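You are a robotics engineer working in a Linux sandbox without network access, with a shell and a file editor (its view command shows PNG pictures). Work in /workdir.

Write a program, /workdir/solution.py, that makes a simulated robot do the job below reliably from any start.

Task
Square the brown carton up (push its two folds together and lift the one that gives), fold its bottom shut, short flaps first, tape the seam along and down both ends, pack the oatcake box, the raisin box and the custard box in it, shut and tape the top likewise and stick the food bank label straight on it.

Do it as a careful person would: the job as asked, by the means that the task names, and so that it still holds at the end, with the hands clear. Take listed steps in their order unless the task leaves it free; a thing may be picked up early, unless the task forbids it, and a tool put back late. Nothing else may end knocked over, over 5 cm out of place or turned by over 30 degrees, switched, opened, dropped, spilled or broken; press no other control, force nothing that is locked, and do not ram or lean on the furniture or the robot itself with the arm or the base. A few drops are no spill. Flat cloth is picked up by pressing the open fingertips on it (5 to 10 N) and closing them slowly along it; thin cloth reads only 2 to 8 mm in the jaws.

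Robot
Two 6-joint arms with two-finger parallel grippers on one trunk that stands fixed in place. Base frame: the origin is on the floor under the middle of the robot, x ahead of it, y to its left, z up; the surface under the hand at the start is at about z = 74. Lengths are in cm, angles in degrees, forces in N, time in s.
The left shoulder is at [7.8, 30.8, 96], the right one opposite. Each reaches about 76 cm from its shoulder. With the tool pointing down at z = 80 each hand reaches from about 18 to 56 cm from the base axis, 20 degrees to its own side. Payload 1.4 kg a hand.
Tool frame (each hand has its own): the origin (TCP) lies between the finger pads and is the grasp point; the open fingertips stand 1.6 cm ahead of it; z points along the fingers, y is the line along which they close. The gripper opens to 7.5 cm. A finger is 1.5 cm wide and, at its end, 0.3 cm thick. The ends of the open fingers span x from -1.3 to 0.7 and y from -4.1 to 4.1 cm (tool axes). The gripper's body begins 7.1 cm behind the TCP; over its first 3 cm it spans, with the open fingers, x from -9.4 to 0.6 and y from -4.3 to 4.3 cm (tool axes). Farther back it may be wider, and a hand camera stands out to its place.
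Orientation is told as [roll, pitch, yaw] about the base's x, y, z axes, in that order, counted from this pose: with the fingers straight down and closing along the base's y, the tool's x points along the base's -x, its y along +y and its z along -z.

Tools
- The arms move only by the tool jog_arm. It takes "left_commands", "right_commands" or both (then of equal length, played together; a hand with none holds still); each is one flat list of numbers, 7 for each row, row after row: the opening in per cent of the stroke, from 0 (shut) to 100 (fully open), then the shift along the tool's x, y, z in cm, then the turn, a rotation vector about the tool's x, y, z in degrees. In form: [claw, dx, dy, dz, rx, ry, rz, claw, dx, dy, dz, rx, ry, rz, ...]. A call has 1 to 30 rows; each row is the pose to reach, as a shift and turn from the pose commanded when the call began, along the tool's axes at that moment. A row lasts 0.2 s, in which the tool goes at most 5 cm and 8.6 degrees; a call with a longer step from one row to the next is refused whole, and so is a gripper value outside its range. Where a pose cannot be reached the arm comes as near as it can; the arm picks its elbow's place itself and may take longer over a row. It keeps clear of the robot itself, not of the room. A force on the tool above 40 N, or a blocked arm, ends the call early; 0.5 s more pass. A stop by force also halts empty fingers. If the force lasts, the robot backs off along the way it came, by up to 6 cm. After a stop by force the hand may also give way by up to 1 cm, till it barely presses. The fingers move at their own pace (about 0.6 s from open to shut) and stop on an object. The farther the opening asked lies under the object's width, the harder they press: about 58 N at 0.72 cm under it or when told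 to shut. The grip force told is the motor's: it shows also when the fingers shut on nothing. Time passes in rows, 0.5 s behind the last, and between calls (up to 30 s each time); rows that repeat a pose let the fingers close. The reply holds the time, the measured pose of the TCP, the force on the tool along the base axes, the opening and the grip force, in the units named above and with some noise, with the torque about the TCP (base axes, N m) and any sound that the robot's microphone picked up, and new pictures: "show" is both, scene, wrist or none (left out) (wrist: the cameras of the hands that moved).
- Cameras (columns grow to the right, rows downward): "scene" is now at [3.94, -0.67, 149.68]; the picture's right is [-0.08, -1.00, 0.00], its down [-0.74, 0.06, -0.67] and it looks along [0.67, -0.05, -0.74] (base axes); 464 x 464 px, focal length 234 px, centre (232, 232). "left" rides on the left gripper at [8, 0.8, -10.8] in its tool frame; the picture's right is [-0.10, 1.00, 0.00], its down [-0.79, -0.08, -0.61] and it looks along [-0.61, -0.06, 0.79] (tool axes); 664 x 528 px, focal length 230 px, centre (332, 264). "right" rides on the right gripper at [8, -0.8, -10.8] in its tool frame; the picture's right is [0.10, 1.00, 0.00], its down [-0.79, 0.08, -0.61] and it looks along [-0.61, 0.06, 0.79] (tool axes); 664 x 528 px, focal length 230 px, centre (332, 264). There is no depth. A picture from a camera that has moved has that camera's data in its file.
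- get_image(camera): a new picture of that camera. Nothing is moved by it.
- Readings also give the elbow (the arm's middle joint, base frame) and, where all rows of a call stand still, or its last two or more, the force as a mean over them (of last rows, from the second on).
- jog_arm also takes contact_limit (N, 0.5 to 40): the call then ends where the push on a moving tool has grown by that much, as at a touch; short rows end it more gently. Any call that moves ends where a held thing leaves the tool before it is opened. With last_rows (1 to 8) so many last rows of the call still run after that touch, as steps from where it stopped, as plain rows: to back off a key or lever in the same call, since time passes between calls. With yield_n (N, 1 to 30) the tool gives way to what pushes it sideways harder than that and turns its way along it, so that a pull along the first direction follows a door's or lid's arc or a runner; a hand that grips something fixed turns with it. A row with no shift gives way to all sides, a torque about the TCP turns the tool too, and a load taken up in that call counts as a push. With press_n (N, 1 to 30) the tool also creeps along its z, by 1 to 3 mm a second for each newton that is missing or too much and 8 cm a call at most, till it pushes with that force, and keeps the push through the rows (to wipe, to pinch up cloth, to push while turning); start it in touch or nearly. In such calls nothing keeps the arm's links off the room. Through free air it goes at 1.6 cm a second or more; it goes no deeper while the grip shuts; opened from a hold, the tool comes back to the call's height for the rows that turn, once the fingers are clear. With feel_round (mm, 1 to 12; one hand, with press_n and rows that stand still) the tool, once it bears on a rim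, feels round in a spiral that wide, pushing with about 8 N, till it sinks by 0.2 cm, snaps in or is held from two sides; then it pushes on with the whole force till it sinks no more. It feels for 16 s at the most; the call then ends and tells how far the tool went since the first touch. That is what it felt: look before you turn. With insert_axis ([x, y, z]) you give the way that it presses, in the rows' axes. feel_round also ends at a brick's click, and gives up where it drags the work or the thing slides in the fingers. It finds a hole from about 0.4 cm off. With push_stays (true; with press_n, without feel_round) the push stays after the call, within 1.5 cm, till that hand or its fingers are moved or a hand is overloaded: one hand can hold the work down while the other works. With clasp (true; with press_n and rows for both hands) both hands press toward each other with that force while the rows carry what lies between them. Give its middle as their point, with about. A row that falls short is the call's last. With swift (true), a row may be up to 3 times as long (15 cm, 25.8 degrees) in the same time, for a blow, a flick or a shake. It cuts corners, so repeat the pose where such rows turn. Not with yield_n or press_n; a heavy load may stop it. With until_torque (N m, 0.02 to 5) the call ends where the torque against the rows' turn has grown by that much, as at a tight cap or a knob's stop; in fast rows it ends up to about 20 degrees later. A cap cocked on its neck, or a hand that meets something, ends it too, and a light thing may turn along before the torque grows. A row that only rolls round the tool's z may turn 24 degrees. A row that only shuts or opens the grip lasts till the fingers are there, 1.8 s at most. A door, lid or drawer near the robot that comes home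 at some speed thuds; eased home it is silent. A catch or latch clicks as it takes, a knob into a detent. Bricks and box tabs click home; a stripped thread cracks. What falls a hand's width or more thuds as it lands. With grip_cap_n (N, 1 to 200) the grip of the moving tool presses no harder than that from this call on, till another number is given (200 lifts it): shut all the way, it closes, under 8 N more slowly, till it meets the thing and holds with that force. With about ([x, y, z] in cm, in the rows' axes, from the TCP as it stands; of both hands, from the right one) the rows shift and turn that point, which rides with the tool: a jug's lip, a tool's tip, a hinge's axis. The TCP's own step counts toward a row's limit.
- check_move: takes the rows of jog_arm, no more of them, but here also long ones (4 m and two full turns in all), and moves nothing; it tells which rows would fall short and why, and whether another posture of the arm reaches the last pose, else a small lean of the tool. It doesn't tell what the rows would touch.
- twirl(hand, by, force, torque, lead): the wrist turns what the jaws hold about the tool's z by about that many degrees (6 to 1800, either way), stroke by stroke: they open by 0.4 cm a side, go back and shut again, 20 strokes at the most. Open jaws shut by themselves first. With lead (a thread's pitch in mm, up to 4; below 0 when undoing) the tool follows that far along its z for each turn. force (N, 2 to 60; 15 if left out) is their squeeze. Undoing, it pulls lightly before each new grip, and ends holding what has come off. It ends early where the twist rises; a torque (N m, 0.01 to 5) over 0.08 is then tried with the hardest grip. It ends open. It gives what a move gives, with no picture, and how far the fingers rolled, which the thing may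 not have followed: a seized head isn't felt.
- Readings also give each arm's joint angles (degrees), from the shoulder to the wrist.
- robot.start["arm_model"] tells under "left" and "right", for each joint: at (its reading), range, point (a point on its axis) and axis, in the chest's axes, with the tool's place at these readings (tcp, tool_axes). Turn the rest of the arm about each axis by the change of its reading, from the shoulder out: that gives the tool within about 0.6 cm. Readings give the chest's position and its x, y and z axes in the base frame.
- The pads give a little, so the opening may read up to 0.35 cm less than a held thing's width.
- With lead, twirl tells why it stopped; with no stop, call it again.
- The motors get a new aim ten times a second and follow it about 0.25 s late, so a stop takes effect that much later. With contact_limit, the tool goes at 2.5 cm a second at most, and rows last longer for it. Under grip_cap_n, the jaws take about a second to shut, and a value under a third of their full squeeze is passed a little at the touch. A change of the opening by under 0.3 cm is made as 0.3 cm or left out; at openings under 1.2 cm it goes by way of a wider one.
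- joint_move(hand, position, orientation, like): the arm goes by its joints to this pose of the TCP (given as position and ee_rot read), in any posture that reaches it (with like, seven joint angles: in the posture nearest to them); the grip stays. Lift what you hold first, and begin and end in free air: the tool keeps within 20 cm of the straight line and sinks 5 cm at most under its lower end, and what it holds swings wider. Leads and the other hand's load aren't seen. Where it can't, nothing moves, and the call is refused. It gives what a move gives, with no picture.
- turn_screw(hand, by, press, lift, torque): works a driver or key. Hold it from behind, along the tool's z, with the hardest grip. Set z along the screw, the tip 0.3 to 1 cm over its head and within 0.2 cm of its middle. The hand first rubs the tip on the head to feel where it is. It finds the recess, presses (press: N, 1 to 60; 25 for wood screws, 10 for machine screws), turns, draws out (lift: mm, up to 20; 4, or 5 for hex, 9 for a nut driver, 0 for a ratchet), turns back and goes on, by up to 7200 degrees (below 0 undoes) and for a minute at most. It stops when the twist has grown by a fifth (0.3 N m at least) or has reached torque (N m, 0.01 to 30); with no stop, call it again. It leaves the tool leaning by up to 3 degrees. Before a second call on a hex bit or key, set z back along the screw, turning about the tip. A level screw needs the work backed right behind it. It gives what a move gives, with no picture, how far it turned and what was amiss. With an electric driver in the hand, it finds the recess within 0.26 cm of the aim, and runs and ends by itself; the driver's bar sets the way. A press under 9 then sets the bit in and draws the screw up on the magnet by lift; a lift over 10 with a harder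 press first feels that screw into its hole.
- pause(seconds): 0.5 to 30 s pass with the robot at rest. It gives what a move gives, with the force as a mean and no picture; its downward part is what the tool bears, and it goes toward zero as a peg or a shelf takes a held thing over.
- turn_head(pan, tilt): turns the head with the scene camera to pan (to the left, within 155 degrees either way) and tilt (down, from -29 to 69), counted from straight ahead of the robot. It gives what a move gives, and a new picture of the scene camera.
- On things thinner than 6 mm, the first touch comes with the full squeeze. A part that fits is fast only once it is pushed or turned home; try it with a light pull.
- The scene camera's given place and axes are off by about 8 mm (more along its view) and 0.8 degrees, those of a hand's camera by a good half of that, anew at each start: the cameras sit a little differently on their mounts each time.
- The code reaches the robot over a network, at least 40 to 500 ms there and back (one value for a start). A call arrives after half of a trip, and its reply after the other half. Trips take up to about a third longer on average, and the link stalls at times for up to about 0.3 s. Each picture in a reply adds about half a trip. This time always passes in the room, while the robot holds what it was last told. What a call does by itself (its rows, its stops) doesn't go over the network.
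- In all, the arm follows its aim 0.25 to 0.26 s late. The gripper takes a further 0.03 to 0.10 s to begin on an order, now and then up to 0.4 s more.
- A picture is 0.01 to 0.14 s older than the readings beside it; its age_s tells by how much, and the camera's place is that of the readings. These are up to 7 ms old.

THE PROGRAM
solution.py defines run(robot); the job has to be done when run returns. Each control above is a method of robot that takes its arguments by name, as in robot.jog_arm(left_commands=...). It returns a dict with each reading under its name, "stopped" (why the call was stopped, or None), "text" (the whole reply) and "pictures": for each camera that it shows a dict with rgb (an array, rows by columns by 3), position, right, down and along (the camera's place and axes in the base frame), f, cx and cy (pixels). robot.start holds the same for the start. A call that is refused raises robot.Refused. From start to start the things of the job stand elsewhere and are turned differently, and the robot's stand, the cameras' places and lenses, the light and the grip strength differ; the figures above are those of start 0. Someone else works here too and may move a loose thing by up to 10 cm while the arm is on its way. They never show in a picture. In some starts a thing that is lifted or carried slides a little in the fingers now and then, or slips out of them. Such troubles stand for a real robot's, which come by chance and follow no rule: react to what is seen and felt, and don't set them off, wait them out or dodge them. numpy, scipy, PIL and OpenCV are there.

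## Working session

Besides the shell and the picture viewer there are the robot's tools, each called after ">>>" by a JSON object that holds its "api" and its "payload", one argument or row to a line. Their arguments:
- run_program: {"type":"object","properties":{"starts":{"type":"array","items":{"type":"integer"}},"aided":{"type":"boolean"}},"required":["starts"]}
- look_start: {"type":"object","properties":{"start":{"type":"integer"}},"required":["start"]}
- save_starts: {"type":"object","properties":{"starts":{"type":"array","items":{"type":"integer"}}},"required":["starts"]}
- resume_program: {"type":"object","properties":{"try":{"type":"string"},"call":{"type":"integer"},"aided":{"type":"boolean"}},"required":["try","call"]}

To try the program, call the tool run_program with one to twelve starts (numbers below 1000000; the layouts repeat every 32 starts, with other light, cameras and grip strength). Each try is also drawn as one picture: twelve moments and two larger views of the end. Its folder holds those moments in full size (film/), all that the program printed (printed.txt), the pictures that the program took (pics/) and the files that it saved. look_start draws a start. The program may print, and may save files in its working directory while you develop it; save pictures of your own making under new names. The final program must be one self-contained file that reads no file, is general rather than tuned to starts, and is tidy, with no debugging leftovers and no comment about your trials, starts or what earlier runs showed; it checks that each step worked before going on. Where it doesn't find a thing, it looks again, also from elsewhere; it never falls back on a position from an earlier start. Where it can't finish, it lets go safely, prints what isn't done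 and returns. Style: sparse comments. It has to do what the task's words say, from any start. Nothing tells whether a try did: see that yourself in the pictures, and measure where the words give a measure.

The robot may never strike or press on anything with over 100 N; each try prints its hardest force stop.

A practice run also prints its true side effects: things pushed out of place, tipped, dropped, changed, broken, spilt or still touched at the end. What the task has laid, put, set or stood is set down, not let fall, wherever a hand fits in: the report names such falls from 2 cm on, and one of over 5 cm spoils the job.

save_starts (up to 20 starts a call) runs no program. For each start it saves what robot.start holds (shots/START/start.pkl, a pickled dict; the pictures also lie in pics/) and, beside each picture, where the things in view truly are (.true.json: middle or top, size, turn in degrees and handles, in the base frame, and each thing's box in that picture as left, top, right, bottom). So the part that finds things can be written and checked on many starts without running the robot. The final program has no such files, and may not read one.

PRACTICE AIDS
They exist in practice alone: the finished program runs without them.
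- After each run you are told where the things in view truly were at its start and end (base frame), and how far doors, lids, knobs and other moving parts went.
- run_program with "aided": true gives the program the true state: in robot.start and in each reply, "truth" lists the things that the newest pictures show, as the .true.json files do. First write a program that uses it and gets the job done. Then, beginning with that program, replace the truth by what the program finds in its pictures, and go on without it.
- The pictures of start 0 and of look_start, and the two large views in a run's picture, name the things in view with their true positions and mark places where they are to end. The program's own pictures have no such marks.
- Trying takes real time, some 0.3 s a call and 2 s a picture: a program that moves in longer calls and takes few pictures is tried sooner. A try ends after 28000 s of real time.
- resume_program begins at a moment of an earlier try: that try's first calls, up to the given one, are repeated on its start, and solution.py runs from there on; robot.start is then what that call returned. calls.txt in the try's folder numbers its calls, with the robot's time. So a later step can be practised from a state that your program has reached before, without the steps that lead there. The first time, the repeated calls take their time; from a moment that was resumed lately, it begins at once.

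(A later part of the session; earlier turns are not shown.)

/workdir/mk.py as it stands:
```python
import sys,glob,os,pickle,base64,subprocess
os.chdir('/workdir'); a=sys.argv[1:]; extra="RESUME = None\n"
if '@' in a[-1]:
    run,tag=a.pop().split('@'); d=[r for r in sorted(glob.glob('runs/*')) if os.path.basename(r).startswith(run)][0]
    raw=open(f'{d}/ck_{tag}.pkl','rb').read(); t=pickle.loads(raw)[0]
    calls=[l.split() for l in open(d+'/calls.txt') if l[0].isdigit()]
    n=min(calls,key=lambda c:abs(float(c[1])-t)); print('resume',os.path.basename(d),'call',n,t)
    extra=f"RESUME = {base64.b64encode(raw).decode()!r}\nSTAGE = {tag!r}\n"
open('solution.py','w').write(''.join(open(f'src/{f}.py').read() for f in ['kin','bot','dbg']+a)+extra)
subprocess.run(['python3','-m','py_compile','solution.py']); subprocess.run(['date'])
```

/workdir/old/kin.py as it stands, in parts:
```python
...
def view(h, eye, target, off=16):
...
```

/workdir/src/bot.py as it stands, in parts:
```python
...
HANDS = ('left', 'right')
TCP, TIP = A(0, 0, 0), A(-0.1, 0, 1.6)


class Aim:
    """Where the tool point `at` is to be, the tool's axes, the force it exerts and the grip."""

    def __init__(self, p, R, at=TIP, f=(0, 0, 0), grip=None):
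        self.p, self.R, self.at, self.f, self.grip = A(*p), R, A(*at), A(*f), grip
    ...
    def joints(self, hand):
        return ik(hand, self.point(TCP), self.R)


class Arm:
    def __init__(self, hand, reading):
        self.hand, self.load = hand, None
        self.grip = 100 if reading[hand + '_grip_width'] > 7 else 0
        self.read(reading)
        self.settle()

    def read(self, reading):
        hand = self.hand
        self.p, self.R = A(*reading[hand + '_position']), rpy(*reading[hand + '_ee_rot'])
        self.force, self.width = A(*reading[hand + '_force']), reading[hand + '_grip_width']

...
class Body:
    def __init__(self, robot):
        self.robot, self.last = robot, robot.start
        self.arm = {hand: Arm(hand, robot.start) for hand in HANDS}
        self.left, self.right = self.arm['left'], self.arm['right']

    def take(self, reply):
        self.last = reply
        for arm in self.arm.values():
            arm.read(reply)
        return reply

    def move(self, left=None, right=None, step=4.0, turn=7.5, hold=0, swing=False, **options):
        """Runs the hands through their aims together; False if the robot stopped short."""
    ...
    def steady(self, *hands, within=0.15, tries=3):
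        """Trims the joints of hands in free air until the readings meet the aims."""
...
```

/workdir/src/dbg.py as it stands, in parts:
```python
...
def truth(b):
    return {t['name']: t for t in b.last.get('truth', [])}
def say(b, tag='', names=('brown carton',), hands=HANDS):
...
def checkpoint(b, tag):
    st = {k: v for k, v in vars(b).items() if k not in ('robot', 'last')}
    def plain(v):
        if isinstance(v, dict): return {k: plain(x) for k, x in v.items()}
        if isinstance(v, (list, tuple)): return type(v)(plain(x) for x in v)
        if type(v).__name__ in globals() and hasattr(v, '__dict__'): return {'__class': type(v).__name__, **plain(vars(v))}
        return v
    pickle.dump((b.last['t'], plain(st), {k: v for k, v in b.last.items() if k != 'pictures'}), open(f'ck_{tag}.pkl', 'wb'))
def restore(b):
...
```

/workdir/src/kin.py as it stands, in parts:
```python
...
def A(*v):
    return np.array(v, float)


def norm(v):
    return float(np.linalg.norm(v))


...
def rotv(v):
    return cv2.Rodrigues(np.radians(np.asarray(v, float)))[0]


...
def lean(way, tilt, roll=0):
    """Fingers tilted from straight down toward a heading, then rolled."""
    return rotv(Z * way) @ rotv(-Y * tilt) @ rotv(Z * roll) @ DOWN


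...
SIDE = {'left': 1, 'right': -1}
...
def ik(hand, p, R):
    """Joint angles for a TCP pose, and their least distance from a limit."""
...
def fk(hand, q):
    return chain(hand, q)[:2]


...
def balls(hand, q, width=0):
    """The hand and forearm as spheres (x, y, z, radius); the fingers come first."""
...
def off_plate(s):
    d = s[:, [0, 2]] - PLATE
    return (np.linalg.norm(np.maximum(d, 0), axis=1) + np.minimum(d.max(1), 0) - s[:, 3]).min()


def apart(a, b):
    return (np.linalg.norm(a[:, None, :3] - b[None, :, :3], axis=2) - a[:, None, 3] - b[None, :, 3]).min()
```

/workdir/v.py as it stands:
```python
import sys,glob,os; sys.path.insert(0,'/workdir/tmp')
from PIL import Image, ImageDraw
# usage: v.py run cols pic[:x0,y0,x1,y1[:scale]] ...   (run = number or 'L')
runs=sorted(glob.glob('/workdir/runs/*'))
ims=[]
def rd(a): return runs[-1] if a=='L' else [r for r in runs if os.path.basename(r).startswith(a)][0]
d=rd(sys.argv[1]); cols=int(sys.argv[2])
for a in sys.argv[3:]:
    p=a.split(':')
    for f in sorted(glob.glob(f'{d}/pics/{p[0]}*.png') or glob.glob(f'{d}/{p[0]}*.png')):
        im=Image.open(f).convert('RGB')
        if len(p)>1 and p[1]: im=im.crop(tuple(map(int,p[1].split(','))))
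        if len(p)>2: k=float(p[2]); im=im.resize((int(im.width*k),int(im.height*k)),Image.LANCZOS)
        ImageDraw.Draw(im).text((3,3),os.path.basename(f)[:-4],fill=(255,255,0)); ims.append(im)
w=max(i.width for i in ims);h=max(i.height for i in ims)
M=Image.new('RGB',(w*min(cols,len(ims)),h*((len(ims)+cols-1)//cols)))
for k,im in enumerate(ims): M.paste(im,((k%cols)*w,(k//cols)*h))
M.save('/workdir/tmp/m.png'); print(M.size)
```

```bash
cd /workdir; cat >> src/kin.py <<'EOF'


class Block:
    """An upright cuboid: the middle of its underside, its turn and its size."""

    def __init__(self, foot, yaw, size):
        self.foot, self.yaw, self.size, self.W = A(*foot), yaw, A(*size), rotv(Z * yaw)

    def at(self, x=0, y=0, z=0):
        return self.foot + self.W @ A(x, y, z)

    def corners(self):
        return np.array([self.at(*(self.size * (x, y, z))) for z in (0, 1)
                         for x, y in ((0.5, 0.5), (0.5, -0.5), (-0.5, -0.5), (-0.5, 0.5))])

    def gap(self, s):
        d = np.abs((s[:, :3] - self.at(z=self.size[2] / 2)) @ self.W) - self.size / 2
        return (np.linalg.norm(np.maximum(d, 0), axis=1) + np.minimum(d.max(1), 0) - s[:, 3]).min()
EOF
cat >> src/bot.py <<'EOF'

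    def shape(self, hand, q):
        arm = self.arm[hand]
        s = balls(hand, q, arm.grip * 0.075)
        if arm.held is None:
            return s
        p, R = fk(hand, q)
        return np.vstack([s, np.column_stack([p + arm.held[:, :3] @ R.T, arm.held[:, 3]])])

    def leeway(self, q, hands):
        s = {h: self.shape(h, q[h]) for h in HANDS}
        moving = np.vstack([s[h] for h in hands])
        return min(apart(*s.values()) - 1, off_plate(moving) + 1, *(b.gap(moving) for b in self.blocks()))

    def routes(self, start, goal):
        def raised(q, by, hands):
            return {h: q[h] + A(0, -by, 0, 0, 0, 0) * (h in hands) for h in HANDS}

        both = [h for h in HANDS if goal[h] is not start[h]]
        rest = {h: REST[h].joints(h)[0] if h in both else start[h] for h in HANDS}
        stops = [[]] + [[{**start, h: goal[h]}] for h in both if len(both) == 2] + [[rest], [rest, {**goal, 'left': rest['left']}]]
        for middle in stops:
            for up, down in ((0, 0), (0, 10), (10, 0), (10, 10), (10, 22), (22, 10), (22, 22), (35, 35)):
                way = [start, *middle, goal]
                path = [start]
                for a, b in zip(way, way[1:]):
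                    hands = [h for h in HANDS if a[h] is not b[h]]
                    path += [raised(a, up, hands)] * (up > 0) + [raised(b, down, hands)] * (down > 0) + [b]
                yield path

    def travel(self, left=None, right=None, **options):
        """Swings the hands to their aims on a way that keeps clear of everything known."""
        aims = {h: aim for h, aim in zip(HANDS, (left, right)) if aim is not None}
        start = {h: self.arm[h].q for h in HANDS}
        goal = {**start, **{h: aim.joints(h)[0] for h, aim in aims.items()}}
        ends = [(q, min(self.leeway(q, aims), CLEAR) - 0.4) for q in (start, goal)]
        best = -np.inf, None
        for path in self.routes(start, goal):
            worst = 0
            for a, b in zip(path, path[1:]):
                count = int(max(np.abs(a[h] - b[h]).max() for h in aims) / 4) + 2
                for t in np.arange(1, count + 1) / count:
                    q = {h: a[h] + (b[h] - a[h]) * t for h in HANDS}
                    need = min(CLEAR, *(gap + 0.04 * max(norm(q[h] - end[h]) for h in aims) for end, gap in ends))
                    worst = min(worst, self.leeway(q, aims) - need)
                    if worst < best[0]:
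                        break
            if worst > best[0]:
                best = worst, path
            if worst == 0:
                break
        if best[0] < -2:
            raise Trouble('no free way for the arms')
        ways = {h: [Aim(*fk(h, q[h]), TCP) for q in best[1][1:-1]] + [aim] for h, aim in aims.items()}
        if not self.move(**ways, swing=True, **options):
            raise Trouble('an arm was stopped on its way')

    def rest(self, *hands):
        self.travel(**{h: REST[h] for h in hands or HANDS})
EOF
python3 - <<'EOF'
import re
s=open('/workdir/src/bot.py').read()
s=s.replace("TCP, TIP = A(0, 0, 0), A(-0.1, 0, 1.6)\n","TCP, TIP = A(0, 0, 0), A(-0.1, 0, 1.6)\nCLEAR = 3.0\n\n\nclass Trouble(Exception):\n    pass\n")
s=s.replace("class Arm:\n","REST = {hand: Aim((17, 47 * s, 101), lean(55 * s, 8), TCP) for hand, s in SIDE.items()}\n\n\nclass Arm:\n")
s=s.replace("self.hand, self.load = hand, None","self.hand, self.load, self.held = hand, None, None")
s=s.replace("        self.left, self.right = self.arm['left'], self.arm['right']\n","        self.left, self.right = self.arm['left'], self.arm['right']\n\n    def blocks(self):\n        return [Block((60, 0, 64), 0, (90, 200, 10))]\n")
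open('/workdir/src/bot.py','w').write(s)
EOF
cat > src/exp26.py <<'EOF'
def run(robot):
    b = Body(robot)
    T = truth(b); t = T['food bank label']; print(t)
    W = rotv(Z * (t['yaw'] + 90)); e = A(*t['centre']) - W @ X * 5.7
    b.rest(); b.take(robot.turn_head(pan=0, tilt=69))
    b.travel(right=view('right', e + A(-6, -17, 4), e + A(3, 0, -1)), show='wrist')
    def G(d, up=0, grip=40, tilt=60): return Aim(e + W @ A(d, 0, up), W @ lean(0, tilt, 90), TCP, grip=grip)
    for h in HANDS: print(h, [round(ik(h, e, W @ lean(0, k, r))[1]) for k in (45, 60, 75, 90) for r in (90, -90)])
    b.travel(right=G(-5, 2)); b.move(right=G(-4)); b.steady('right')
    b.travel(left=view('left', e + A(-12, 16, 6), e + A(0, 0, -1)), show='both'); say(b, 'near', ['food bank label'])
    b.v = e, W; checkpoint(b, 'near')
    b.move(right=G(0.3), step=1, show='both'); robot.get_image(camera='left'); say(b, 'in', ['food bank label'])
    b.move(right=G(0.3, grip=0), hold=3, grip_cap_n=15, show='both'); robot.get_image(camera='left'); say(b, 'pinch', ['food bank label']); print(b.right.width)
    checkpoint(b, 'pinch')
    for d in (-3, -7, -13):
        b.move(right=G(d, 0.3, grip=0), step=1, show='both'); robot.get_image(camera='left'); say(b, d, ['food bank label'])
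    checkpoint(b, 'out')
EOF
python3 mk.py gunlib exp26; python3 dry.py 27 | cut -c1-200
```

```text
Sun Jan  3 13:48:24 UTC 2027
{'name': 'food bank label', 'centre': [69.0, 10.0, 81.5], 'size': [7.6, 11.4, 0.0], 'yaw': -90.0, 'tilt': 0, 'foot_top_z': [81.4, 81.6]}
left [14, 49, 18, 44, 22, 37, 6, 15]
right [-98, -1, -42, 6, -13, 15, -23, 28]
[near] t19 L[61.7 16.8 86.9] e[ 0.2 -0.4 -0. ] F[0 0 0] R[59.1 10.3 81.9] e[-0.2 0.3 0.4] F[0 0 0] bw=178 lw=2 |food [69.0, 10.0, 81.5] y-90 t0
UNREACHABLE right [63.6 10.  81.5] [ 46.  92.  14.  24. 128. -63.] -45.7
MARGIN right -45.7 [63.6 10.  81.5] [ 46.  92.  14.  24. 128. -63.] t 18.8
MARGIN apart 1.8 [63.6 10.  81.5] [ 46.  92.  14.  24. 128. -63.] t 18.8
[in] t20 L[61.7 16.8 86.9] e[ 0.2 -0.4 -0. ] F[0 0 0] R[61.4 7.3 79.1] e[-2.2 -2.7 -2.4] F[0 0 0] bw=178 lw=2 |food [69.0, 10.0, 81.5] y-90 t0
UNREACHABLE right [63.6 10.  81.5] [ 46.  92.  14.  24. 128. -63.] -45.7
MARGIN right -45.7 [63.6 10.  81.5] [ 46.  92.  14.  24. 128. -63.] t 20.5
MARGIN apart 1.9 [63.6 10.  81.5] [ 46.  92.  14.  24. 128. -63.] t 20.5
[pinch] t22 L[61.7 16.8 86.9] e[ 0.2 -0.4 -0. ] F[0 0 0] R[61.4 7.3 79.1] e[-2.2 -2.7 -2.4] F[0 0 0] bw=178 lw=2 |food [69.0, 10.0, 81.5] y-90 t0
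7.51
UNREACHABLE right [60.3 10.  81.8] [ 48.  91.  14.  26. 130. -61.] -11.1
MARGIN right -36.7 [62.8 10.  81.6] [ 46.  91.  14.  25. 129. -62.] t 22.0
MARGIN apart 2.1 [62.8 10.  81.6] [ 46.  91.  14.  25. 129. -62.] t 22.0
[-3] t24 L[61.7 16.8 86.9] e[ 0.2 -0.4 -0. ] F[0 0 0] R[59.2 9.2 80.4] e[-1.1 -0.8 -1.4] F[0 0 0] bw=178 lw=2 |food [69.0, 10.0, 81.5] y-90 t0
[-7] t25 L[61.7 16.8 86.9] e[ 0.2 -0.4 -0. ] F[0 0 0] R[56.1 10.2 82.2] e[-0.2 0.2 0.4] F[0 0 0] bw=178 lw=2 |food [69.0, 10.0, 81.5] y-90 t0
[-13] t27 L[61.7 16.8 86.9] e[ 0.2 -0.4 -0. ] F[0 0 0] R[50.1 10.2 82.2] e[-0.2 0.2 0.4] F[0 0 0] bw=178 lw=2 |food [69.0, 10.0, 81.5] y-90 t0
MARGIN end t 26.9
```

```bash
cd /workdir; cat > src/exp26.py <<'EOF'
def run(robot):
    b = Body(robot)
    T = truth(b); t = T['food bank label']
    W = rotv(Z * (t['yaw'] + 90)); e = A(*t['centre']) - W @ X * 5.7
    b.rest(); b.take(robot.turn_head(pan=0, tilt=69))
    def G(d, up=0, grip=40, tilt=65): return Aim(e + W @ A(d, 0, up), W @ lean(0, tilt, -90), TCP, grip=grip)
    b.travel(right=view('right', e + A(-11, -19, 4), e + A(0, 0, -1)), show='wrist')
    b.travel(G(-5, 2)); b.move(G(-4)); b.steady('left')
    def snap(tag): robot.get_image(camera='right'); say(b, tag, ['food bank label'], ['left'])
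    snap('near')
    b.v = e, W; checkpoint(b, 'near')
    b.move(G(0.3), step=1, show='wrist'); snap('in')
    b.move(G(0.3, grip=0), hold=3, grip_cap_n=15, show='wrist'); snap('pinch'); print(b.left.width)
    checkpoint(b, 'pinch')
    for d in (-3, -7, -13):
        b.move(G(d, 0.3, grip=0), step=1, show='wrist'); snap(d)
    checkpoint(b, 'out')
EOF
python3 mk.py gunlib exp26; python3 dry.py 27 | grep -E "MARGIN|UNREACH|Error"
```

```text
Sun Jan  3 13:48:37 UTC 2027
MARGIN apart 0.5 [58.3 10.  83.5] [ 33.  49. 105. -34. 120. -75.] t 8.2
MARGIN apart 0.8 [59.3 10.  81.5] [ 33.  53. 102. -36. 119. -75.] t 13.3
MARGIN apart 0.8 [59.3 10.  81.5] [ 33.  53. 102. -36. 119. -75.] t 14.2
MARGIN apart 0.8 [59.3 10.  81.5] [ 33.  53. 102. -36. 119. -75.] t 15.1
MARGIN apart 0.8 [59.3 10.  81.5] [ 33.  53. 102. -36. 119. -75.] t 16.0
MARGIN apart -0.8 [62.7 10.  81.5] [ 30.  58.  92. -31. 117. -76.] t 16.9
MARGIN apart -0.6 [63.6 10.  81.5] [ 30.  59.  89. -30. 117. -76.] t 18.6
MARGIN apart -0.9 [62.8 10.  81.6] [ 30.  58.  92. -31. 117. -76.] t 20.1
MARGIN apart 0.9 [59.3 10.  81.8] [ 33.  53. 102. -36. 119. -75.] t 21.6
MARGIN end t 25.0
```

>>> {"api": "run_program", "payload": {
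  "starts": [27],
  "aided": true
}}

```text
start 27: the program ran to its end; ended at 27 s after 19 calls; force stops 0; side effects: none; picture: runs/053_start27/film.png
truly, at the start (base frame, cm): brown carton middle [43.8, -4.0, 74.2], turned -91.0 degrees; oatcake box middle [36.5, 20.0, 76.0], turned -87.0 degrees; brown carton inside top [39.3, -3.9, 81.8], turned -91.0 degrees; raisin box middle [46.7, 25.9, 75.8], turned 72.0 degrees; custard box middle [58.1, 17.8, 76.1], turned 4.0 degrees; food bank label middle [69.0, 10.0, 81.5], turned -90.0 degrees; brown carton front bottom flap middle [34.9, -3.8, 74.2], turned to 0.0 degrees (shut 90.0, open 0.0); brown carton left bottom flap middle [35.3, -0.3, 74.8], turned to 0.0 degrees (shut 90.0, open 0.0); brown carton back bottom flap middle [34.7, -18.8, 75.1], turned to 0.0 degrees (shut 90.0, open 0.0); brown carton left wall middle [43.8, -0.4, 74.8], turned to 2.0 degrees (shut 90.0, open 0.0); brown carton back wall middle [43.6, -18.9, 75.1], turned to 178.0 degrees (shut 90.0, open 0.0); brown carton front top flap middle [52.6, -4.1, 74.2], turned to 0.0 degrees (shut 90.0, open 0.0); brown carton left top flap middle [52.3, -0.5, 74.8], turned to 0.0 degrees (shut 90.0, open 0.0); brown carton back top flap middle [52.5, -19.1, 75.1], turned to 0.0 degrees (shut 90.0, open 0.0); red tape gun middle [53.4, -39.6, 76.9], turned 10.0 degrees
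truly, at the end (base frame, cm): brown carton middle [43.8, -4.0, 74.2], turned -91.0 degrees; oatcake box middle [36.5, 20.0, 76.0], turned -87.0 degrees; brown carton inside top [39.3, -3.9, 81.8], turned -91.0 degrees; raisin box middle [46.7, 25.9, 75.8], turned 72.0 degrees; custard box middle [58.1, 17.8, 76.1], turned 4.0 degrees; food bank label middle [67.0, 11.0, 81.4], turned -76.0 degrees; brown carton left top flap middle [52.3, -0.5, 74.8], turned to 0.0 degrees (shut 90.0, open 0.0); brown carton left wall middle [43.8, -0.4, 74.8], turned to 2.0 degrees (shut 90.0, open 0.0); brown carton front top flap middle [52.6, -4.1, 74.2], turned to 0.0 degrees (shut 90.0, open 0.0); label feeder middle [71.6, 10.0, 77.7], turned -90.0 degrees; brown carton left bottom flap middle [35.3, -0.3, 74.8], turned to 0.0 degrees (shut 90.0, open 0.0); brown carton front bottom flap middle [34.9, -3.8, 74.2], turned to 0.0 degrees (shut 90.0, open 0.0); brown carton back top flap middle [52.5, -19.1, 75.1], turned to 0.0 degrees (shut 90.0, open 0.0); brown carton back wall middle [43.6, -18.9, 75.1], turned to 178.0 degrees (shut 90.0, open 0.0); brown carton back bottom flap middle [34.7, -18.8, 75.1], turned to 0.0 degrees (shut 90.0, open 0.0); carton leaflet middle [87.9, -25.0, 87.3], turned -90.0 degrees
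truly, parts that move: brown carton front bottom flap turns from 90 (shut) to 0 (open) degrees: 0 at the start, 0 to 0 on the way, 0 at the end; brown carton left bottom flap turns from 90 (shut) to 0 (open) degrees: 0 at the start, 0 to 0 on the way, 0 at the end; brown carton back bottom flap turns from 90 (shut) to 0 (open) degrees: 0 at the start, 0 to 0 on the way, 0 at the end; brown carton left wall turns from 90 (shut) to 0 (open) degrees: 2 at the start, 2 to 2 on the way, 2 at the end; brown carton back wall turns from 90 (shut) to 0 (open) degrees: 178 at the start, 178 to 178 on the way, 178 at the end; brown carton front top flap turns from 90 (shut) to 0 (open) degrees: 0 at the start, 0 to 0 on the way, 0 at the end; brown carton left top flap turns from 90 (shut) to 0 (open) degrees: 0 at the start, 0 to 0 on the way, 0 at the end; brown carton back top flap turns from 90 (shut) to 0 (open) degrees: 0 at the start, 0 to 0 on the way, 0 at the end
[near] t18 L[59.6 10.3 81.8] e[0.3 0.3 0.3] F[2 4 5] bw=178 lw=2 |food [69.0, 10.0, 81.5] y-90 t0
   ! left hand out of reach, approached as far as the arm can: row 4 (row 4: the arm would meet the other arm; short by 0.6 cm and 0.0 degrees)
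[in] t20 L[61.9 9.1 81.7] e[0. 0. 0.] F[-11  8  8] bw=178 lw=2 |food [69.0, 10.0, 81.5] y-90 t0
   ! left hand out of reach, approached as far as the arm can: row 1 (row 1: the arm would meet the other arm; short by 2.4 cm and 2.0 degrees)
[pinch] t21 L[62.1 9.1 82. ] e[0. 0. 0.] F[-10  6  6] bw=178 lw=2 |food [69.0, 10.0, 81.5] y-90 t0
1.66
[-3] t23 L[61.1 9.9 82.4] e[ 0.8 -0.1 0.6] F[-1 2 2] bw=178 lw=2 |food [68.2, 10.2, 81.9] y-97 t2
   ! stopped in row 4 (left hand): the held thing left the tool; the commanded pose is now the measured one
[-7] t24 L[56.1 10. 78.5] e[0. 0. 0.] F[ 2 0 -3] bw=178 lw=2 |food [67.0, 11.0, 81.4] y-76 t0
[-13] t27 L[50.2 10.1 81.4] e[-0.1 0.1 -0.4] F[ 4 -2 -4] bw=178 lw=2 |food [67.0, 11.0, 81.4] y-76 t0
```

```bash
cd /workdir; ls runs/053_start27/pics | grep png | tr '\n' ' '; python3 v.py L 3 '00[0-9]_right:132,64,532,400' '01[0-9]_right:132,64,532,400' | tail -1
```

```text
000_left.png 000_right.png 000_scene.png 002_scene.png 003_right.png 010_right.png 011_left.png 013_right.png 014_left.png 015_right.png 016_left.png 017_right.png 018_left.png 019_right.png 020_left.png 022_right.png (1200, 1008)
```

View /workdir/tmp/m.png

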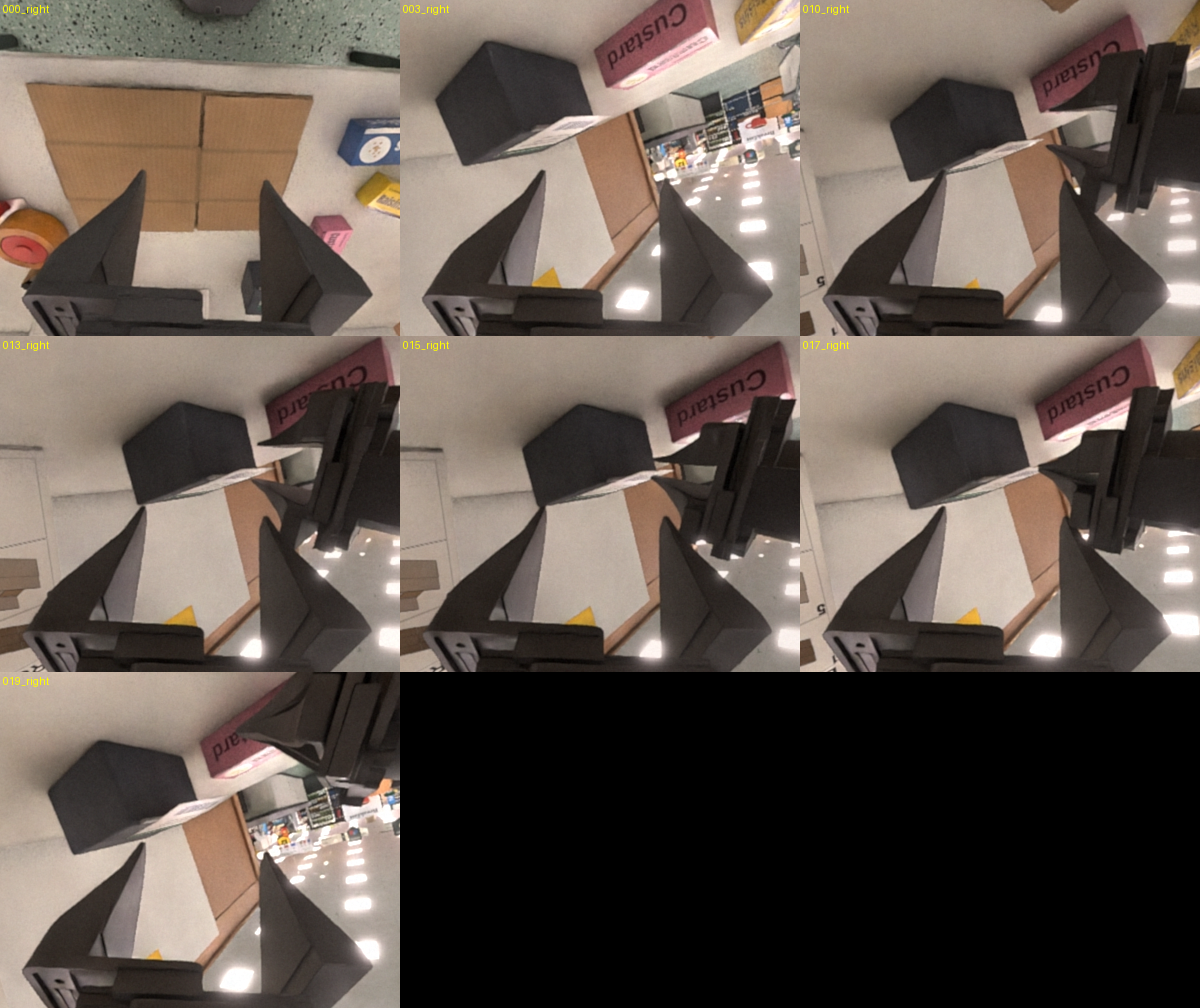

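```bash
cd /workdir; cat > src/exp26.py <<'EOF'
def run(robot):
    b = Body(robot)
    T = truth(b); t = T['food bank label']
    W = rotv(Z * (t['yaw'] + 90)); e = A(*t['centre']) - W @ X * 5.7
    def G(d, up=0, grip=40, tilt=70): return Aim(e + W @ A(d, 0, up), W @ lean(0, tilt, -90), TIP, grip=grip)
    b.travel(G(-4, 2), view('right', e + A(-9, -27, 4), e + A(-6, 0, -1)))
    b.move(G(-1.5)); b.steady('left')
    def snap(tag): robot.get_image(camera='right'); say(b, tag, ['food bank label'], ['left'])
    b.v = e, W; checkpoint(b, 'near')
    b.move(G(1.7), step=1, show='wrist'); snap('in')
    b.move(G(1.7, grip=0), hold=8, grip_cap_n=15, show='wrist'); snap('pinch'); print(b.left.width)
    checkpoint(b, 'pinch')
    for d in (-3, -11):
        b.move(G(d, 0.5, grip=0), step=1, show='wrist'); snap(d)
    checkpoint(b, 'out')
    def P(z, d=0, grip=0, tilt=55): return Aim((43, 0 + d, 75.2 + z), lean(-90, tilt, -90), TIP, grip=grip)
    b.travel(right=view('right', (32, -32, 88), (43, -5, 76)))
    b.move([G(-11, 6, 0), P(9)], show='wrist'); snap('over')
    b.move(P(3), show='wrist'); snap(3)
    b.move(P(0.6), step=1, show='wrist'); snap(0.6)
    checkpoint(b, 'laid')
EOF
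python3 mk.py gunlib exp26; python3 dry.py 27 | grep -E "MARGIN|UNREACH|Error"
```

```text
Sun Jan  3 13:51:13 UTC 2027
UNREACHABLE left [43.   0.  84.2] [  25.   29.  121.   -1.   42. -141.] -23.1
MARGIN left -23.1 [43.   0.  84.2] [  25.   29.  121.   -1.   42. -141.] t 23.9
UNREACHABLE left [43.   0.  78.2] [  25.   40.  122.  -13.   42. -141.] -23.1
MARGIN left -23.1 [43.   0.  81.2] [  25.   34.  122.   -7.   42. -141.] t 27.8
UNREACHABLE left [43.   0.  75.8] [  25.   44.  122.  -17.   42. -141.] -23.1
MARGIN left -23.1 [43.   0.  77.4] [  25.   41.  122.  -14.   42. -141.] t 28.9
MARGIN end t 30.2
```

```bash
cd /workdir; sed -i 's/tilt, -90)/tilt, 90)/g' src/exp26.py; python3 mk.py gunlib exp26; python3 dry.py 27 | grep -E "MARGIN|UNREACH|Error"
```

```text
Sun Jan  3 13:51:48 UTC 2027
MARGIN end t 24.3
```

>>> {"api": "run_program", "payload": {
  "starts": [27],
  "aided": true
}}

```text
start 27: the program ran to its end; ended at 30 s after 20 calls; force stops 0; side effects: wj label is still touched; picture: runs/054_start27/film.png
truly, at the start (base frame, cm): brown carton middle [43.8, -4.0, 74.2], turned -91.0 degrees; oatcake box middle [36.5, 20.0, 76.0], turned -87.0 degrees; brown carton inside top [39.3, -3.9, 81.8], turned -91.0 degrees; raisin box middle [46.7, 25.9, 75.8], turned 72.0 degrees; custard box middle [58.1, 17.8, 76.1], turned 4.0 degrees; food bank label middle [69.0, 10.0, 81.5], turned -90.0 degrees; brown carton front bottom flap middle [34.9, -3.8, 74.2], turned to 0.0 degrees (shut 90.0, open 0.0); brown carton left bottom flap middle [35.3, -0.3, 74.8], turned to 0.0 degrees (shut 90.0, open 0.0); brown carton back bottom flap middle [34.7, -18.8, 75.1], turned to 0.0 degrees (shut 90.0, open 0.0); brown carton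 left wall middle [43.8, -0.4, 74.8], turned to 2.0 degrees (shut 90.0, open 0.0); brown carton back wall middle [43.6, -18.9, 75.1], turned to 178.0 degrees (shut 90.0, open 0.0); brown carton front top flap middle [52.6, -4.1, 74.2], turned to 0.0 degrees (shut 90.0, open 0.0); brown carton left top flap middle [52.3, -0.5, 74.8], turned to 0.0 degrees (shut 90.0, open 0.0); brown carton back top flap middle [52.5, -19.1, 75.1], turned to 0.0 degrees (shut 90.0, open 0.0); red tape gun middle [53.4, -39.6, 76.9], turned 10.0 degrees
truly, at the end (base frame, cm): brown carton middle [43.9, -4.9, 74.2], turned -90.0 degrees; oatcake box middle [36.5, 20.0, 76.0], turned -87.0 degrees; brown carton inside top [39.5, -4.8, 81.9], turned -90.0 degrees; raisin box middle [46.7, 25.9, 75.8], turned 72.0 degrees; custard box middle [58.1, 17.8, 76.1], turned 4.0 degrees; food bank label middle [43.3, -3.7, 76.1], turned -180.0 degrees; brown carton left wall middle [43.9, -1.4, 74.8], turned to 2.0 degrees (shut 90.0, open 0.0); brown carton left bottom flap middle [35.5, -1.3, 74.8], turned to 0.0 degrees (shut 90.0, open 0.0); brown carton left top flap middle [52.4, -1.4, 74.8], turned to 0.0 degrees (shut 90.0, open 0.0); brown carton back wall middle [43.8, -19.9, 75.1], turned to 178.0 degrees (shut 90.0, open 0.0); brown carton front bottom flap middle [35.0, -4.8, 74.2], turned to 0.0 degrees (shut 90.0, open 0.0); brown carton right wall middle [43.8, -23.4, 74.4], turned to 2.0 degrees (shut 90.0, open 0.0); brown carton back bottom flap middle [35.0, -19.8, 75.1], turned to 0.0 degrees (shut 90.0, open 0.0); brown carton right bottom flap middle [35.3, -23.3, 74.4], turned to -0.0 degrees (shut 90.0, open 0.0); brown carton front top flap middle [52.8, -4.9, 74.2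], turned to 0.1 degrees (shut 90.0, open 0.0); brown carton back top flap middle [52.7, -19.9, 75.1], turned to 0.0 degrees (shut 90.0, open 0.0)
truly, parts that move: brown carton front bottom flap turns from 90 (shut) to 0 (open) degrees: 0 at the start, 0 to 0 on the way, 0 at the end; brown carton left bottom flap turns from 90 (shut) to 0 (open) degrees: 0 at the start, 0 to 0 on the way, 0 at the end; brown carton back bottom flap turns from 90 (shut) to 0 (open) degrees: 0 at the start, 0 to 0 on the way, 0 at the end; brown carton left wall turns from 90 (shut) to 0 (open) degrees: 2 at the start, 2 to 2 on the way, 2 at the end; brown carton back wall turns from 90 (shut) to 0 (open) degrees: 178 at the start, 178 to 178 on the way, 178 at the end; brown carton front top flap turns from 90 (shut) to 0 (open) degrees: 0 at the start, 0 to 0.1 on the way, 0.1 at the end; brown carton left top flap turns from 90 (shut) to 0 (open) degrees: 0 at the start, 0 to 0 on the way, 0 at the end; brown carton back top flap turns from 90 (shut) to 0 (open) degrees: 0 at the start, 0 to 0 on the way, 0 at the end
[in] t9 L[65.1 10.1 81.7] e[0.1 0.1 0.2] F[-4 1 3] bw=178 lw=2 |food [69.0, 10.0, 81.5] y-90 t0
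[pinch] t16 L[65.3 10. 82.4] e[0.3 0. 0.9] F[-3 1 3] bw=178 lw=2 |food [69.1, 10.0, 82.1] y-90 t0
0.04
[-3] t18 L[60.1 10.2 81.3] e[-0.2 0.2 -0.7] F[ 2 -1 -2] bw=178 lw=2 |food [63.9, 10.4, 81.4] y-90 t21
[-11] t21 L[52. 10.2 81.4] e[-0.3 0.2 -0.6] F[0 1 0] bw=178 lw=2 |food [55.2, 10.5, 78.7] y-89 t37
[over] t27 L[43.1 -0. 84.4] e[ 0.1 -0.  0.2] F[-2 0 1] bw=178 lw=2 |food [43.3, -2.4, 81.3] y-179 t47
[3] t28 L[43. -0.1 78.4] e[ 0. -0.1 0.2] F[0 0 2] bw=178 lw=2 rw=2 |food [43.3, -3.5, 77.3] y-179 t22
[0.6] t30 L[43.1 -0.2 76.3] e[ 0.1 -0.2 0.5] F[-7 2 4] bw=178 lw=2 rw=2 |food [43.3, -3.7, 76.1] y-180 t2
```

```bash
cd /workdir; python3 v.py L 3 '00[1-9]_right:132,40,532,340' '0[1-9][0-9]_right:132,40,532,340' '01[0-9]_left:132,100,532,400'| tail -1
```

```text
(1200, 1200)
```

View /workdir/tmp/m.png

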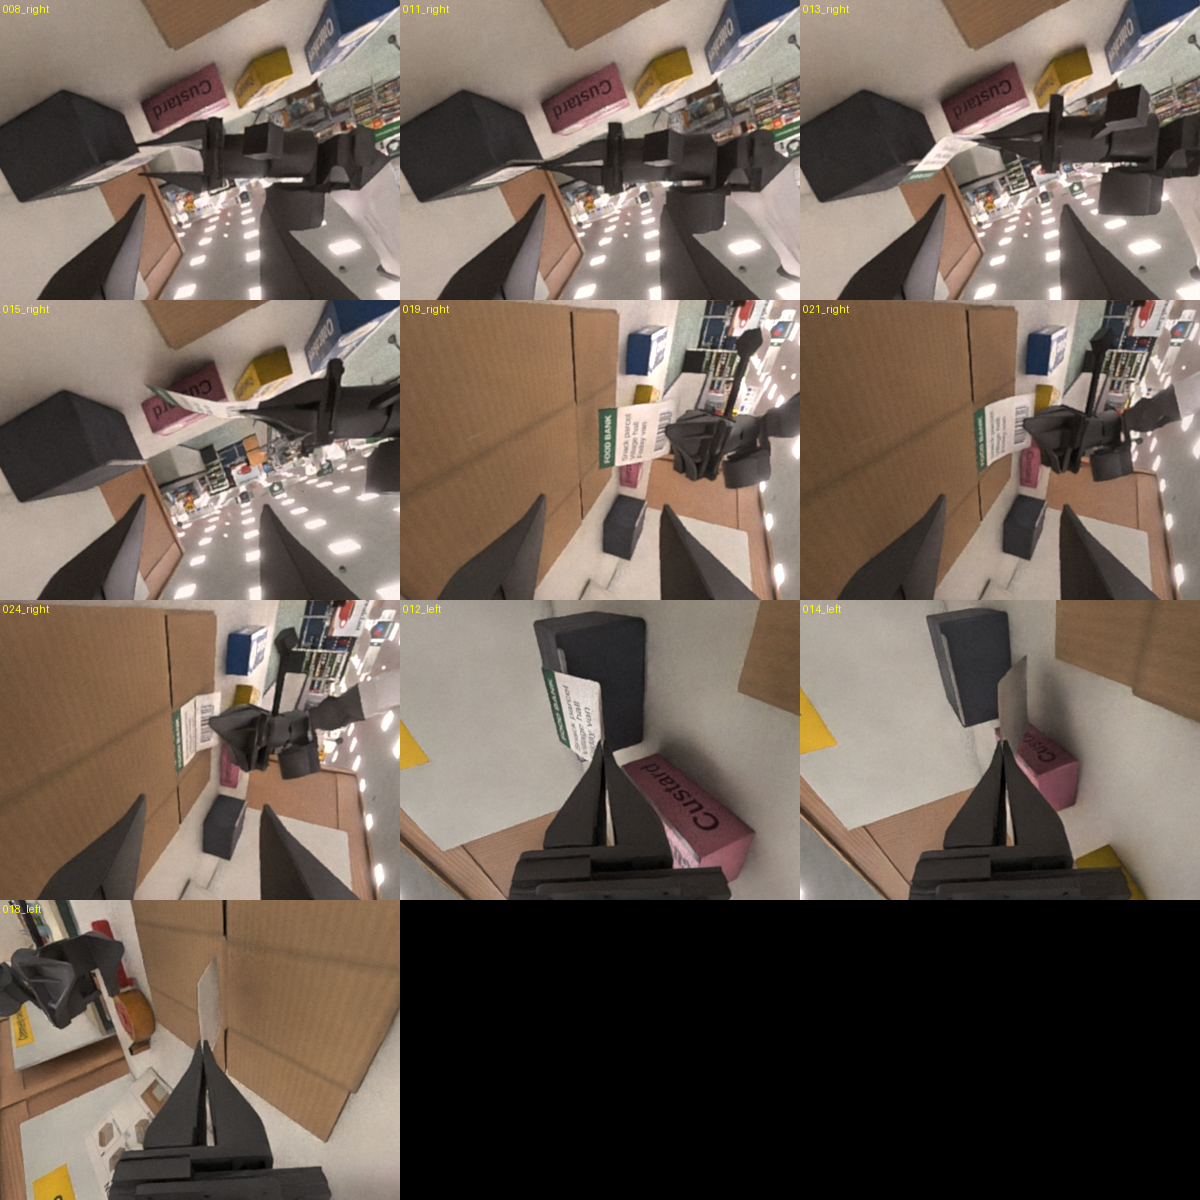

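```bash
cd /workdir; cat > src/exp27.py <<'EOF'
def run(robot):
    b = Body(robot); restore(b)
    def snap(tag): robot.get_image(camera='right'); say(b, tag, ['food bank label', 'brown carton'], ['left'])
    def P(z, d=0, grip=0, tilt=55, f=0): return Aim((43, 0 + d, 75.2 + z), lean(-90, tilt, 90), TIP, grip=grip, f=(0, 0, -f))
    b.move(P(1.2, 0.3, 20), hold=3, show='wrist'); snap('open')
    b.move(P(1.5, 2, 20), step=0.6, show='wrist'); snap('back')
    b.move(P(2.5, 4.5, 20), step=0.6, show='wrist'); snap('back')
    b.move([P(4, 4.5, 0), P(3, -6, 0, 35)], show='wrist'); snap('over')
    b.move([P(0, -6, 0, 35), P(0, -6, 0, 35, 5)], step=1, show='wrist'); snap('press')
    b.move([P(3, -6, 0, 35), P(3, 1, 0, 35), P(0, 1, 0, 35), P(0, 1, 0, 35, 5)], step=1, show='wrist'); snap('press')
    b.move(P(8, 6, 0, 35), show='wrist'); snap('off')
EOF
python3 mk.py gunlib exp27 054@laid; python3 dry.py 27 | grep -E "MARGIN|UNREACH|Error"
```

```text
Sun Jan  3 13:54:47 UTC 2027
resume 054_start27 call ['19', '29.9', 's', 'jog_arm'] 29.9
MARGIN end t 42.6
```

>>> {"api": "resume_program", "payload": {
  "try": "054_start27",
  "call": 19,
  "aided": true
}}

```text
start 27: the program ran to its end; ended at 44 s after 14 calls; force stops 0; side effects: wj label is still touched; picture: runs/055_start27/film.png
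truly, at the start (base frame, cm): brown carton middle [43.8, -4.0, 74.2], turned -91.0 degrees; oatcake box middle [36.5, 20.0, 76.0], turned -87.0 degrees; brown carton inside top [39.3, -3.9, 81.8], turned -91.0 degrees; raisin box middle [46.7, 25.9, 75.8], turned 72.0 degrees; custard box middle [58.1, 17.8, 76.1], turned 4.0 degrees; food bank label middle [69.0, 10.0, 81.5], turned -90.0 degrees; brown carton front bottom flap middle [34.9, -3.8, 74.2], turned to 0.0 degrees (shut 90.0, open 0.0); brown carton left bottom flap middle [35.3, -0.3, 74.8], turned to 0.0 degrees (shut 90.0, open 0.0); brown carton back bottom flap middle [34.7, -18.8, 75.1], turned to 0.0 degrees (shut 90.0, open 0.0); brown carton left wall middle [43.8, -0.4, 74.8], turned to 2.0 degrees (shut 90.0, open 0.0); brown carton back wall middle [43.6, -18.9, 75.1], turned to 178.0 degrees (shut 90.0, open 0.0); brown carton front top flap middle [52.6, -4.1, 74.2], turned to 0.0 degrees (shut 90.0, open 0.0); brown carton left top flap middle [52.3, -0.5, 74.8], turned to 0.0 degrees (shut 90.0, open 0.0); brown carton back top flap middle [52.5, -19.1, 75.1], turned to 0.0 degrees (shut 90.0, open 0.0); red tape gun middle [53.4, -39.6, 76.9], turned 10.0 degrees
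truly, at the end (base frame, cm): brown carton middle [43.7, 4.9, 75.1], turned -89.0 degrees; oatcake box middle [36.5, 22.2, 76.0], turned -86.0 degrees; brown carton inside top [39.3, 4.9, 82.8], turned -89.0 degrees; raisin box middle [46.7, 25.9, 75.8], turned 72.0 degrees; custard box middle [58.3, 18.5, 76.1], turned -2.0 degrees; food bank label middle [42.7, 2.6, 81.0], turned -179.0 degrees; brown carton left wall middle [43.7, 8.6, 76.6], turned to 8.9 degrees (shut 90.0, open 0.0); brown carton left bottom flap middle [35.2, 8.4, 76.7], turned to 0.0 degrees (shut 90.0, open 0.0); brown carton front bottom flap middle [34.8, 4.8, 75.2], turned to 0.4 degrees (shut 90.0, open 0.0); brown carton left top flap middle [52.1, 8.7, 76.5], turned to 0.1 degrees (shut 90.0, open 0.0); brown carton right wall middle [44.0, -13.5, 76.2], turned to 8.9 degrees (shut 90.0, open 0.0); brown carton right bottom flap middle [35.5, -13.6, 76.3], turned to 0.3 degrees (shut 90.0, open 0.0); brown carton back wall middle [44.0, -9.9, 77.7], turned to 171.1 degrees (shut 90.0, open 0.0); brown carton back bottom flap middle [35.1, -10.0, 77.8], turned to 0.0 degrees (shut 90.0, open 0.0); brown carton right top flap middle [52.5, -13.4, 76.1], turned to 0.4 degrees (shut 90.0, open 0.0); brown carton back top flap middle [52.8, -9.7, 77.6], turned to -0.2 degrees (shut 90.0, open 0.0)
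truly, parts that move: brown carton front bottom flap turns from 90 (shut) to 0 (open) degrees: 0 at the start, 0 to 0.4 on the way, 0.4 at the end; brown carton left bottom flap turns from 90 (shut) to 0 (open) degrees: 0 at the start, 0 to 0 on the way, 0 at the end; brown carton back bottom flap turns from 90 (shut) to 0 (open) degrees: 0 at the start, 0 to 0 on the way, 0 at the end; brown carton left wall turns from 90 (shut) to 0 (open) degrees: 2 at the start, 2 to 8.9 on the way, 8.9 at the end; brown carton back wall turns from 90 (shut) to 0 (open) degrees: 178 at the start, 171.1 to 178 on the way, 171.1 at the end; brown carton front top flap turns from 90 (shut) to 0 (open) degrees: 0 at the start, 0 to 0.1 on the way, 0.1 at the end; brown carton left top flap turns from 90 (shut) to 0 (open) degrees: 0 at the start, 0 to 0.1 on the way, 0.1 at the end; brown carton back top flap turns from 90 (shut) to 0 (open) degrees: 0 at the start, -0.2 to 0 on the way, -0.2 at the end
[open] t32 L[42.7 0.4 76.2] e[-0.3 0.1 -0.2] F[ 4 -1 -2] bw=178 lw=2 |food [42.9, -3.2, 75.8] y-178 t9 |brown [43.6, -4.6, 74.2] y-89 t0
[back] t33 L[42.7 2.1 76.2] e[-0.3 0.1 -0.5] F[ 2 -2 -2] bw=178 lw=2 rw=2 |food [42.9, -1.5, 75.8] y-178 t9 |brown [43.5, -3.0, 74.2] y-89 t0
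[back] t35 L[42.8 4.6 77.2] e[-0.2 0.1 -0.5] F[ 5 -2 -4] bw=178 lw=2 rw=2 |food [42.8, 1.0, 76.3] y-179 t17 |brown [43.5, -0.3, 74.2] y-90 t0
[over] t37 L[42.9 -6.2 78.3] e[-0.1 -0.2 0.1] F[-7 4 2] bw=178 lw=2 rw=2 |food [43.1, -9.6, 77.4] y-179 t18 |brown [44.1, -7.7, 74.2] y-89 t0
[press] t38 L[42.9 -6.1 76.7] e[-0.1 -0.1 1.5] F[-1 3 13] bw=178 lw=2 |food [43.2, -9.7, 76.7] y-179 t2 |brown [44.2, -7.9, 74.2] y-89 t0
[press] t42 L[43.1 0.9 76.6] e[ 0.1 -0.1 1.4] F[-2 2 11] bw=178 lw=2 |food [43.2, -2.9, 76.6] y-179 t2 |brown [44.2, -1.2, 74.2] y-89 t0
[off] t44 L[42.7 5.7 82.7] e[-0.3 -0.3 -0.5] F[-1 -2 -4] bw=171 lw=9 rw=9 |food [42.7, 2.6, 81.0] y-179 t51 |brown [43.7, 4.9, 75.1] y-89 t1
```

```bash
cd /workdir; python3 v.py L 4 '0[1-9][0-9]_right:232,90,492,290' '0[1-9][0-9]_left:202,130,462,330'| tail -1
```

```text
(1040, 800)
```

View /workdir/tmp/m.png

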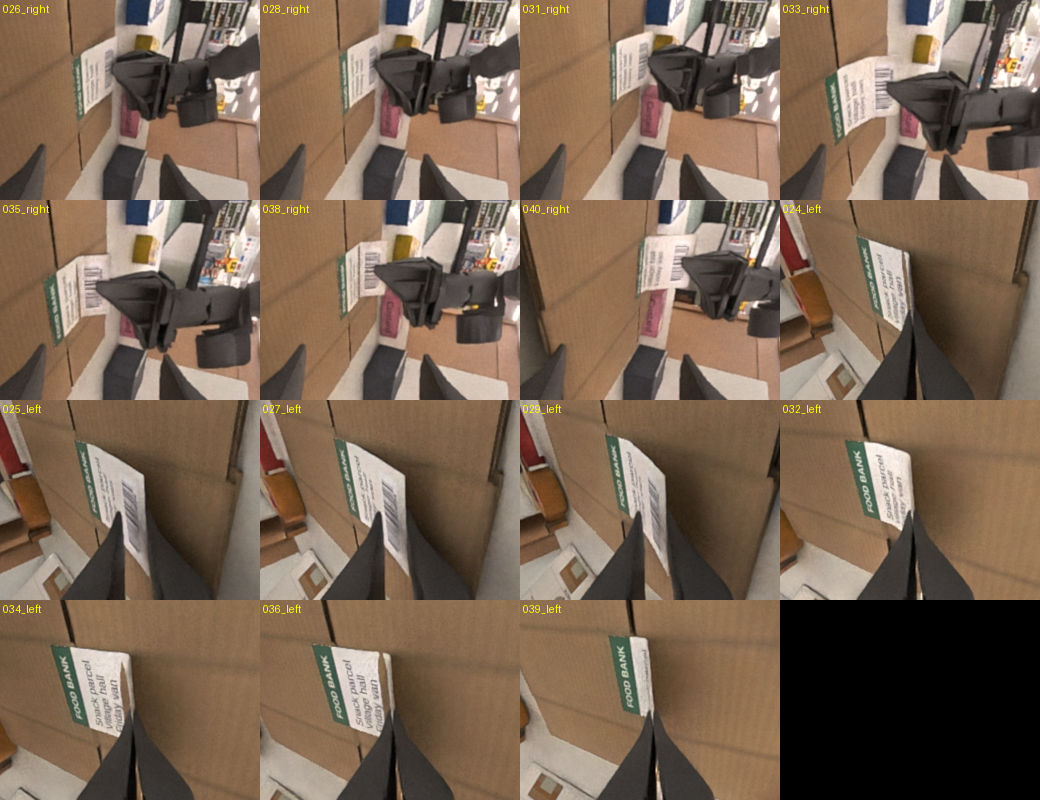

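```bash
cd /workdir; cat > src/exp27.py <<'EOF'
def run(robot):
    b = Body(robot); restore(b)
    def snap(tag): robot.get_image(camera='right'); say(b, tag, ['food bank label', 'brown carton'])
    def P(z, d=0, grip=0, tilt=55, f=0): return Aim((43, 0 + d, 75.2 + z), lean(-90, tilt, 90), TIP, grip=grip, f=(0, 0, -f))
    def Q(y, z, f=0): return Aim((43.2, y, 75.2 + z), lean(90, 40, 0), TIP, grip=0, f=(0, 0, -f))
    b.move(right=Q(-9, 6), swing=True)
    b.move(right=[Q(-7.5, 2), Q(-7.5, 0), Q(-7.5, 0, 6), Q(-7.5, 1), Q(-4, 1.3), Q(-4, 0), Q(-4, 0, 9)], step=1); snap('press')
    b.move(P(1.2, 0.3, 20), hold=3, show='wrist'); snap('open')
    b.move(P(1.2, 2, 20), step=0.5, show='wrist'); snap('back')
    b.move(P(1.2, 4.5, 20), step=0.5, show='wrist'); snap('back')
    b.move(P(6, 12, 20), show='wrist'); snap('off')
    b.move(right=[Q(-4, 2), Q(0, 2), Q(0, 0), Q(0, 0, 6), Q(0, 0), Q(-6, 6)], step=1); snap('press')
EOF
python3 mk.py gunlib exp27 054@laid; python3 dry.py 27 | grep -E "MARGIN|UNREACH|Error"
```

```text
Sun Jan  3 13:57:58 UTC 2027
resume 054_start27 call ['19', '29.9', 's', 'jog_arm'] 29.9
MARGIN end t 50.6
```

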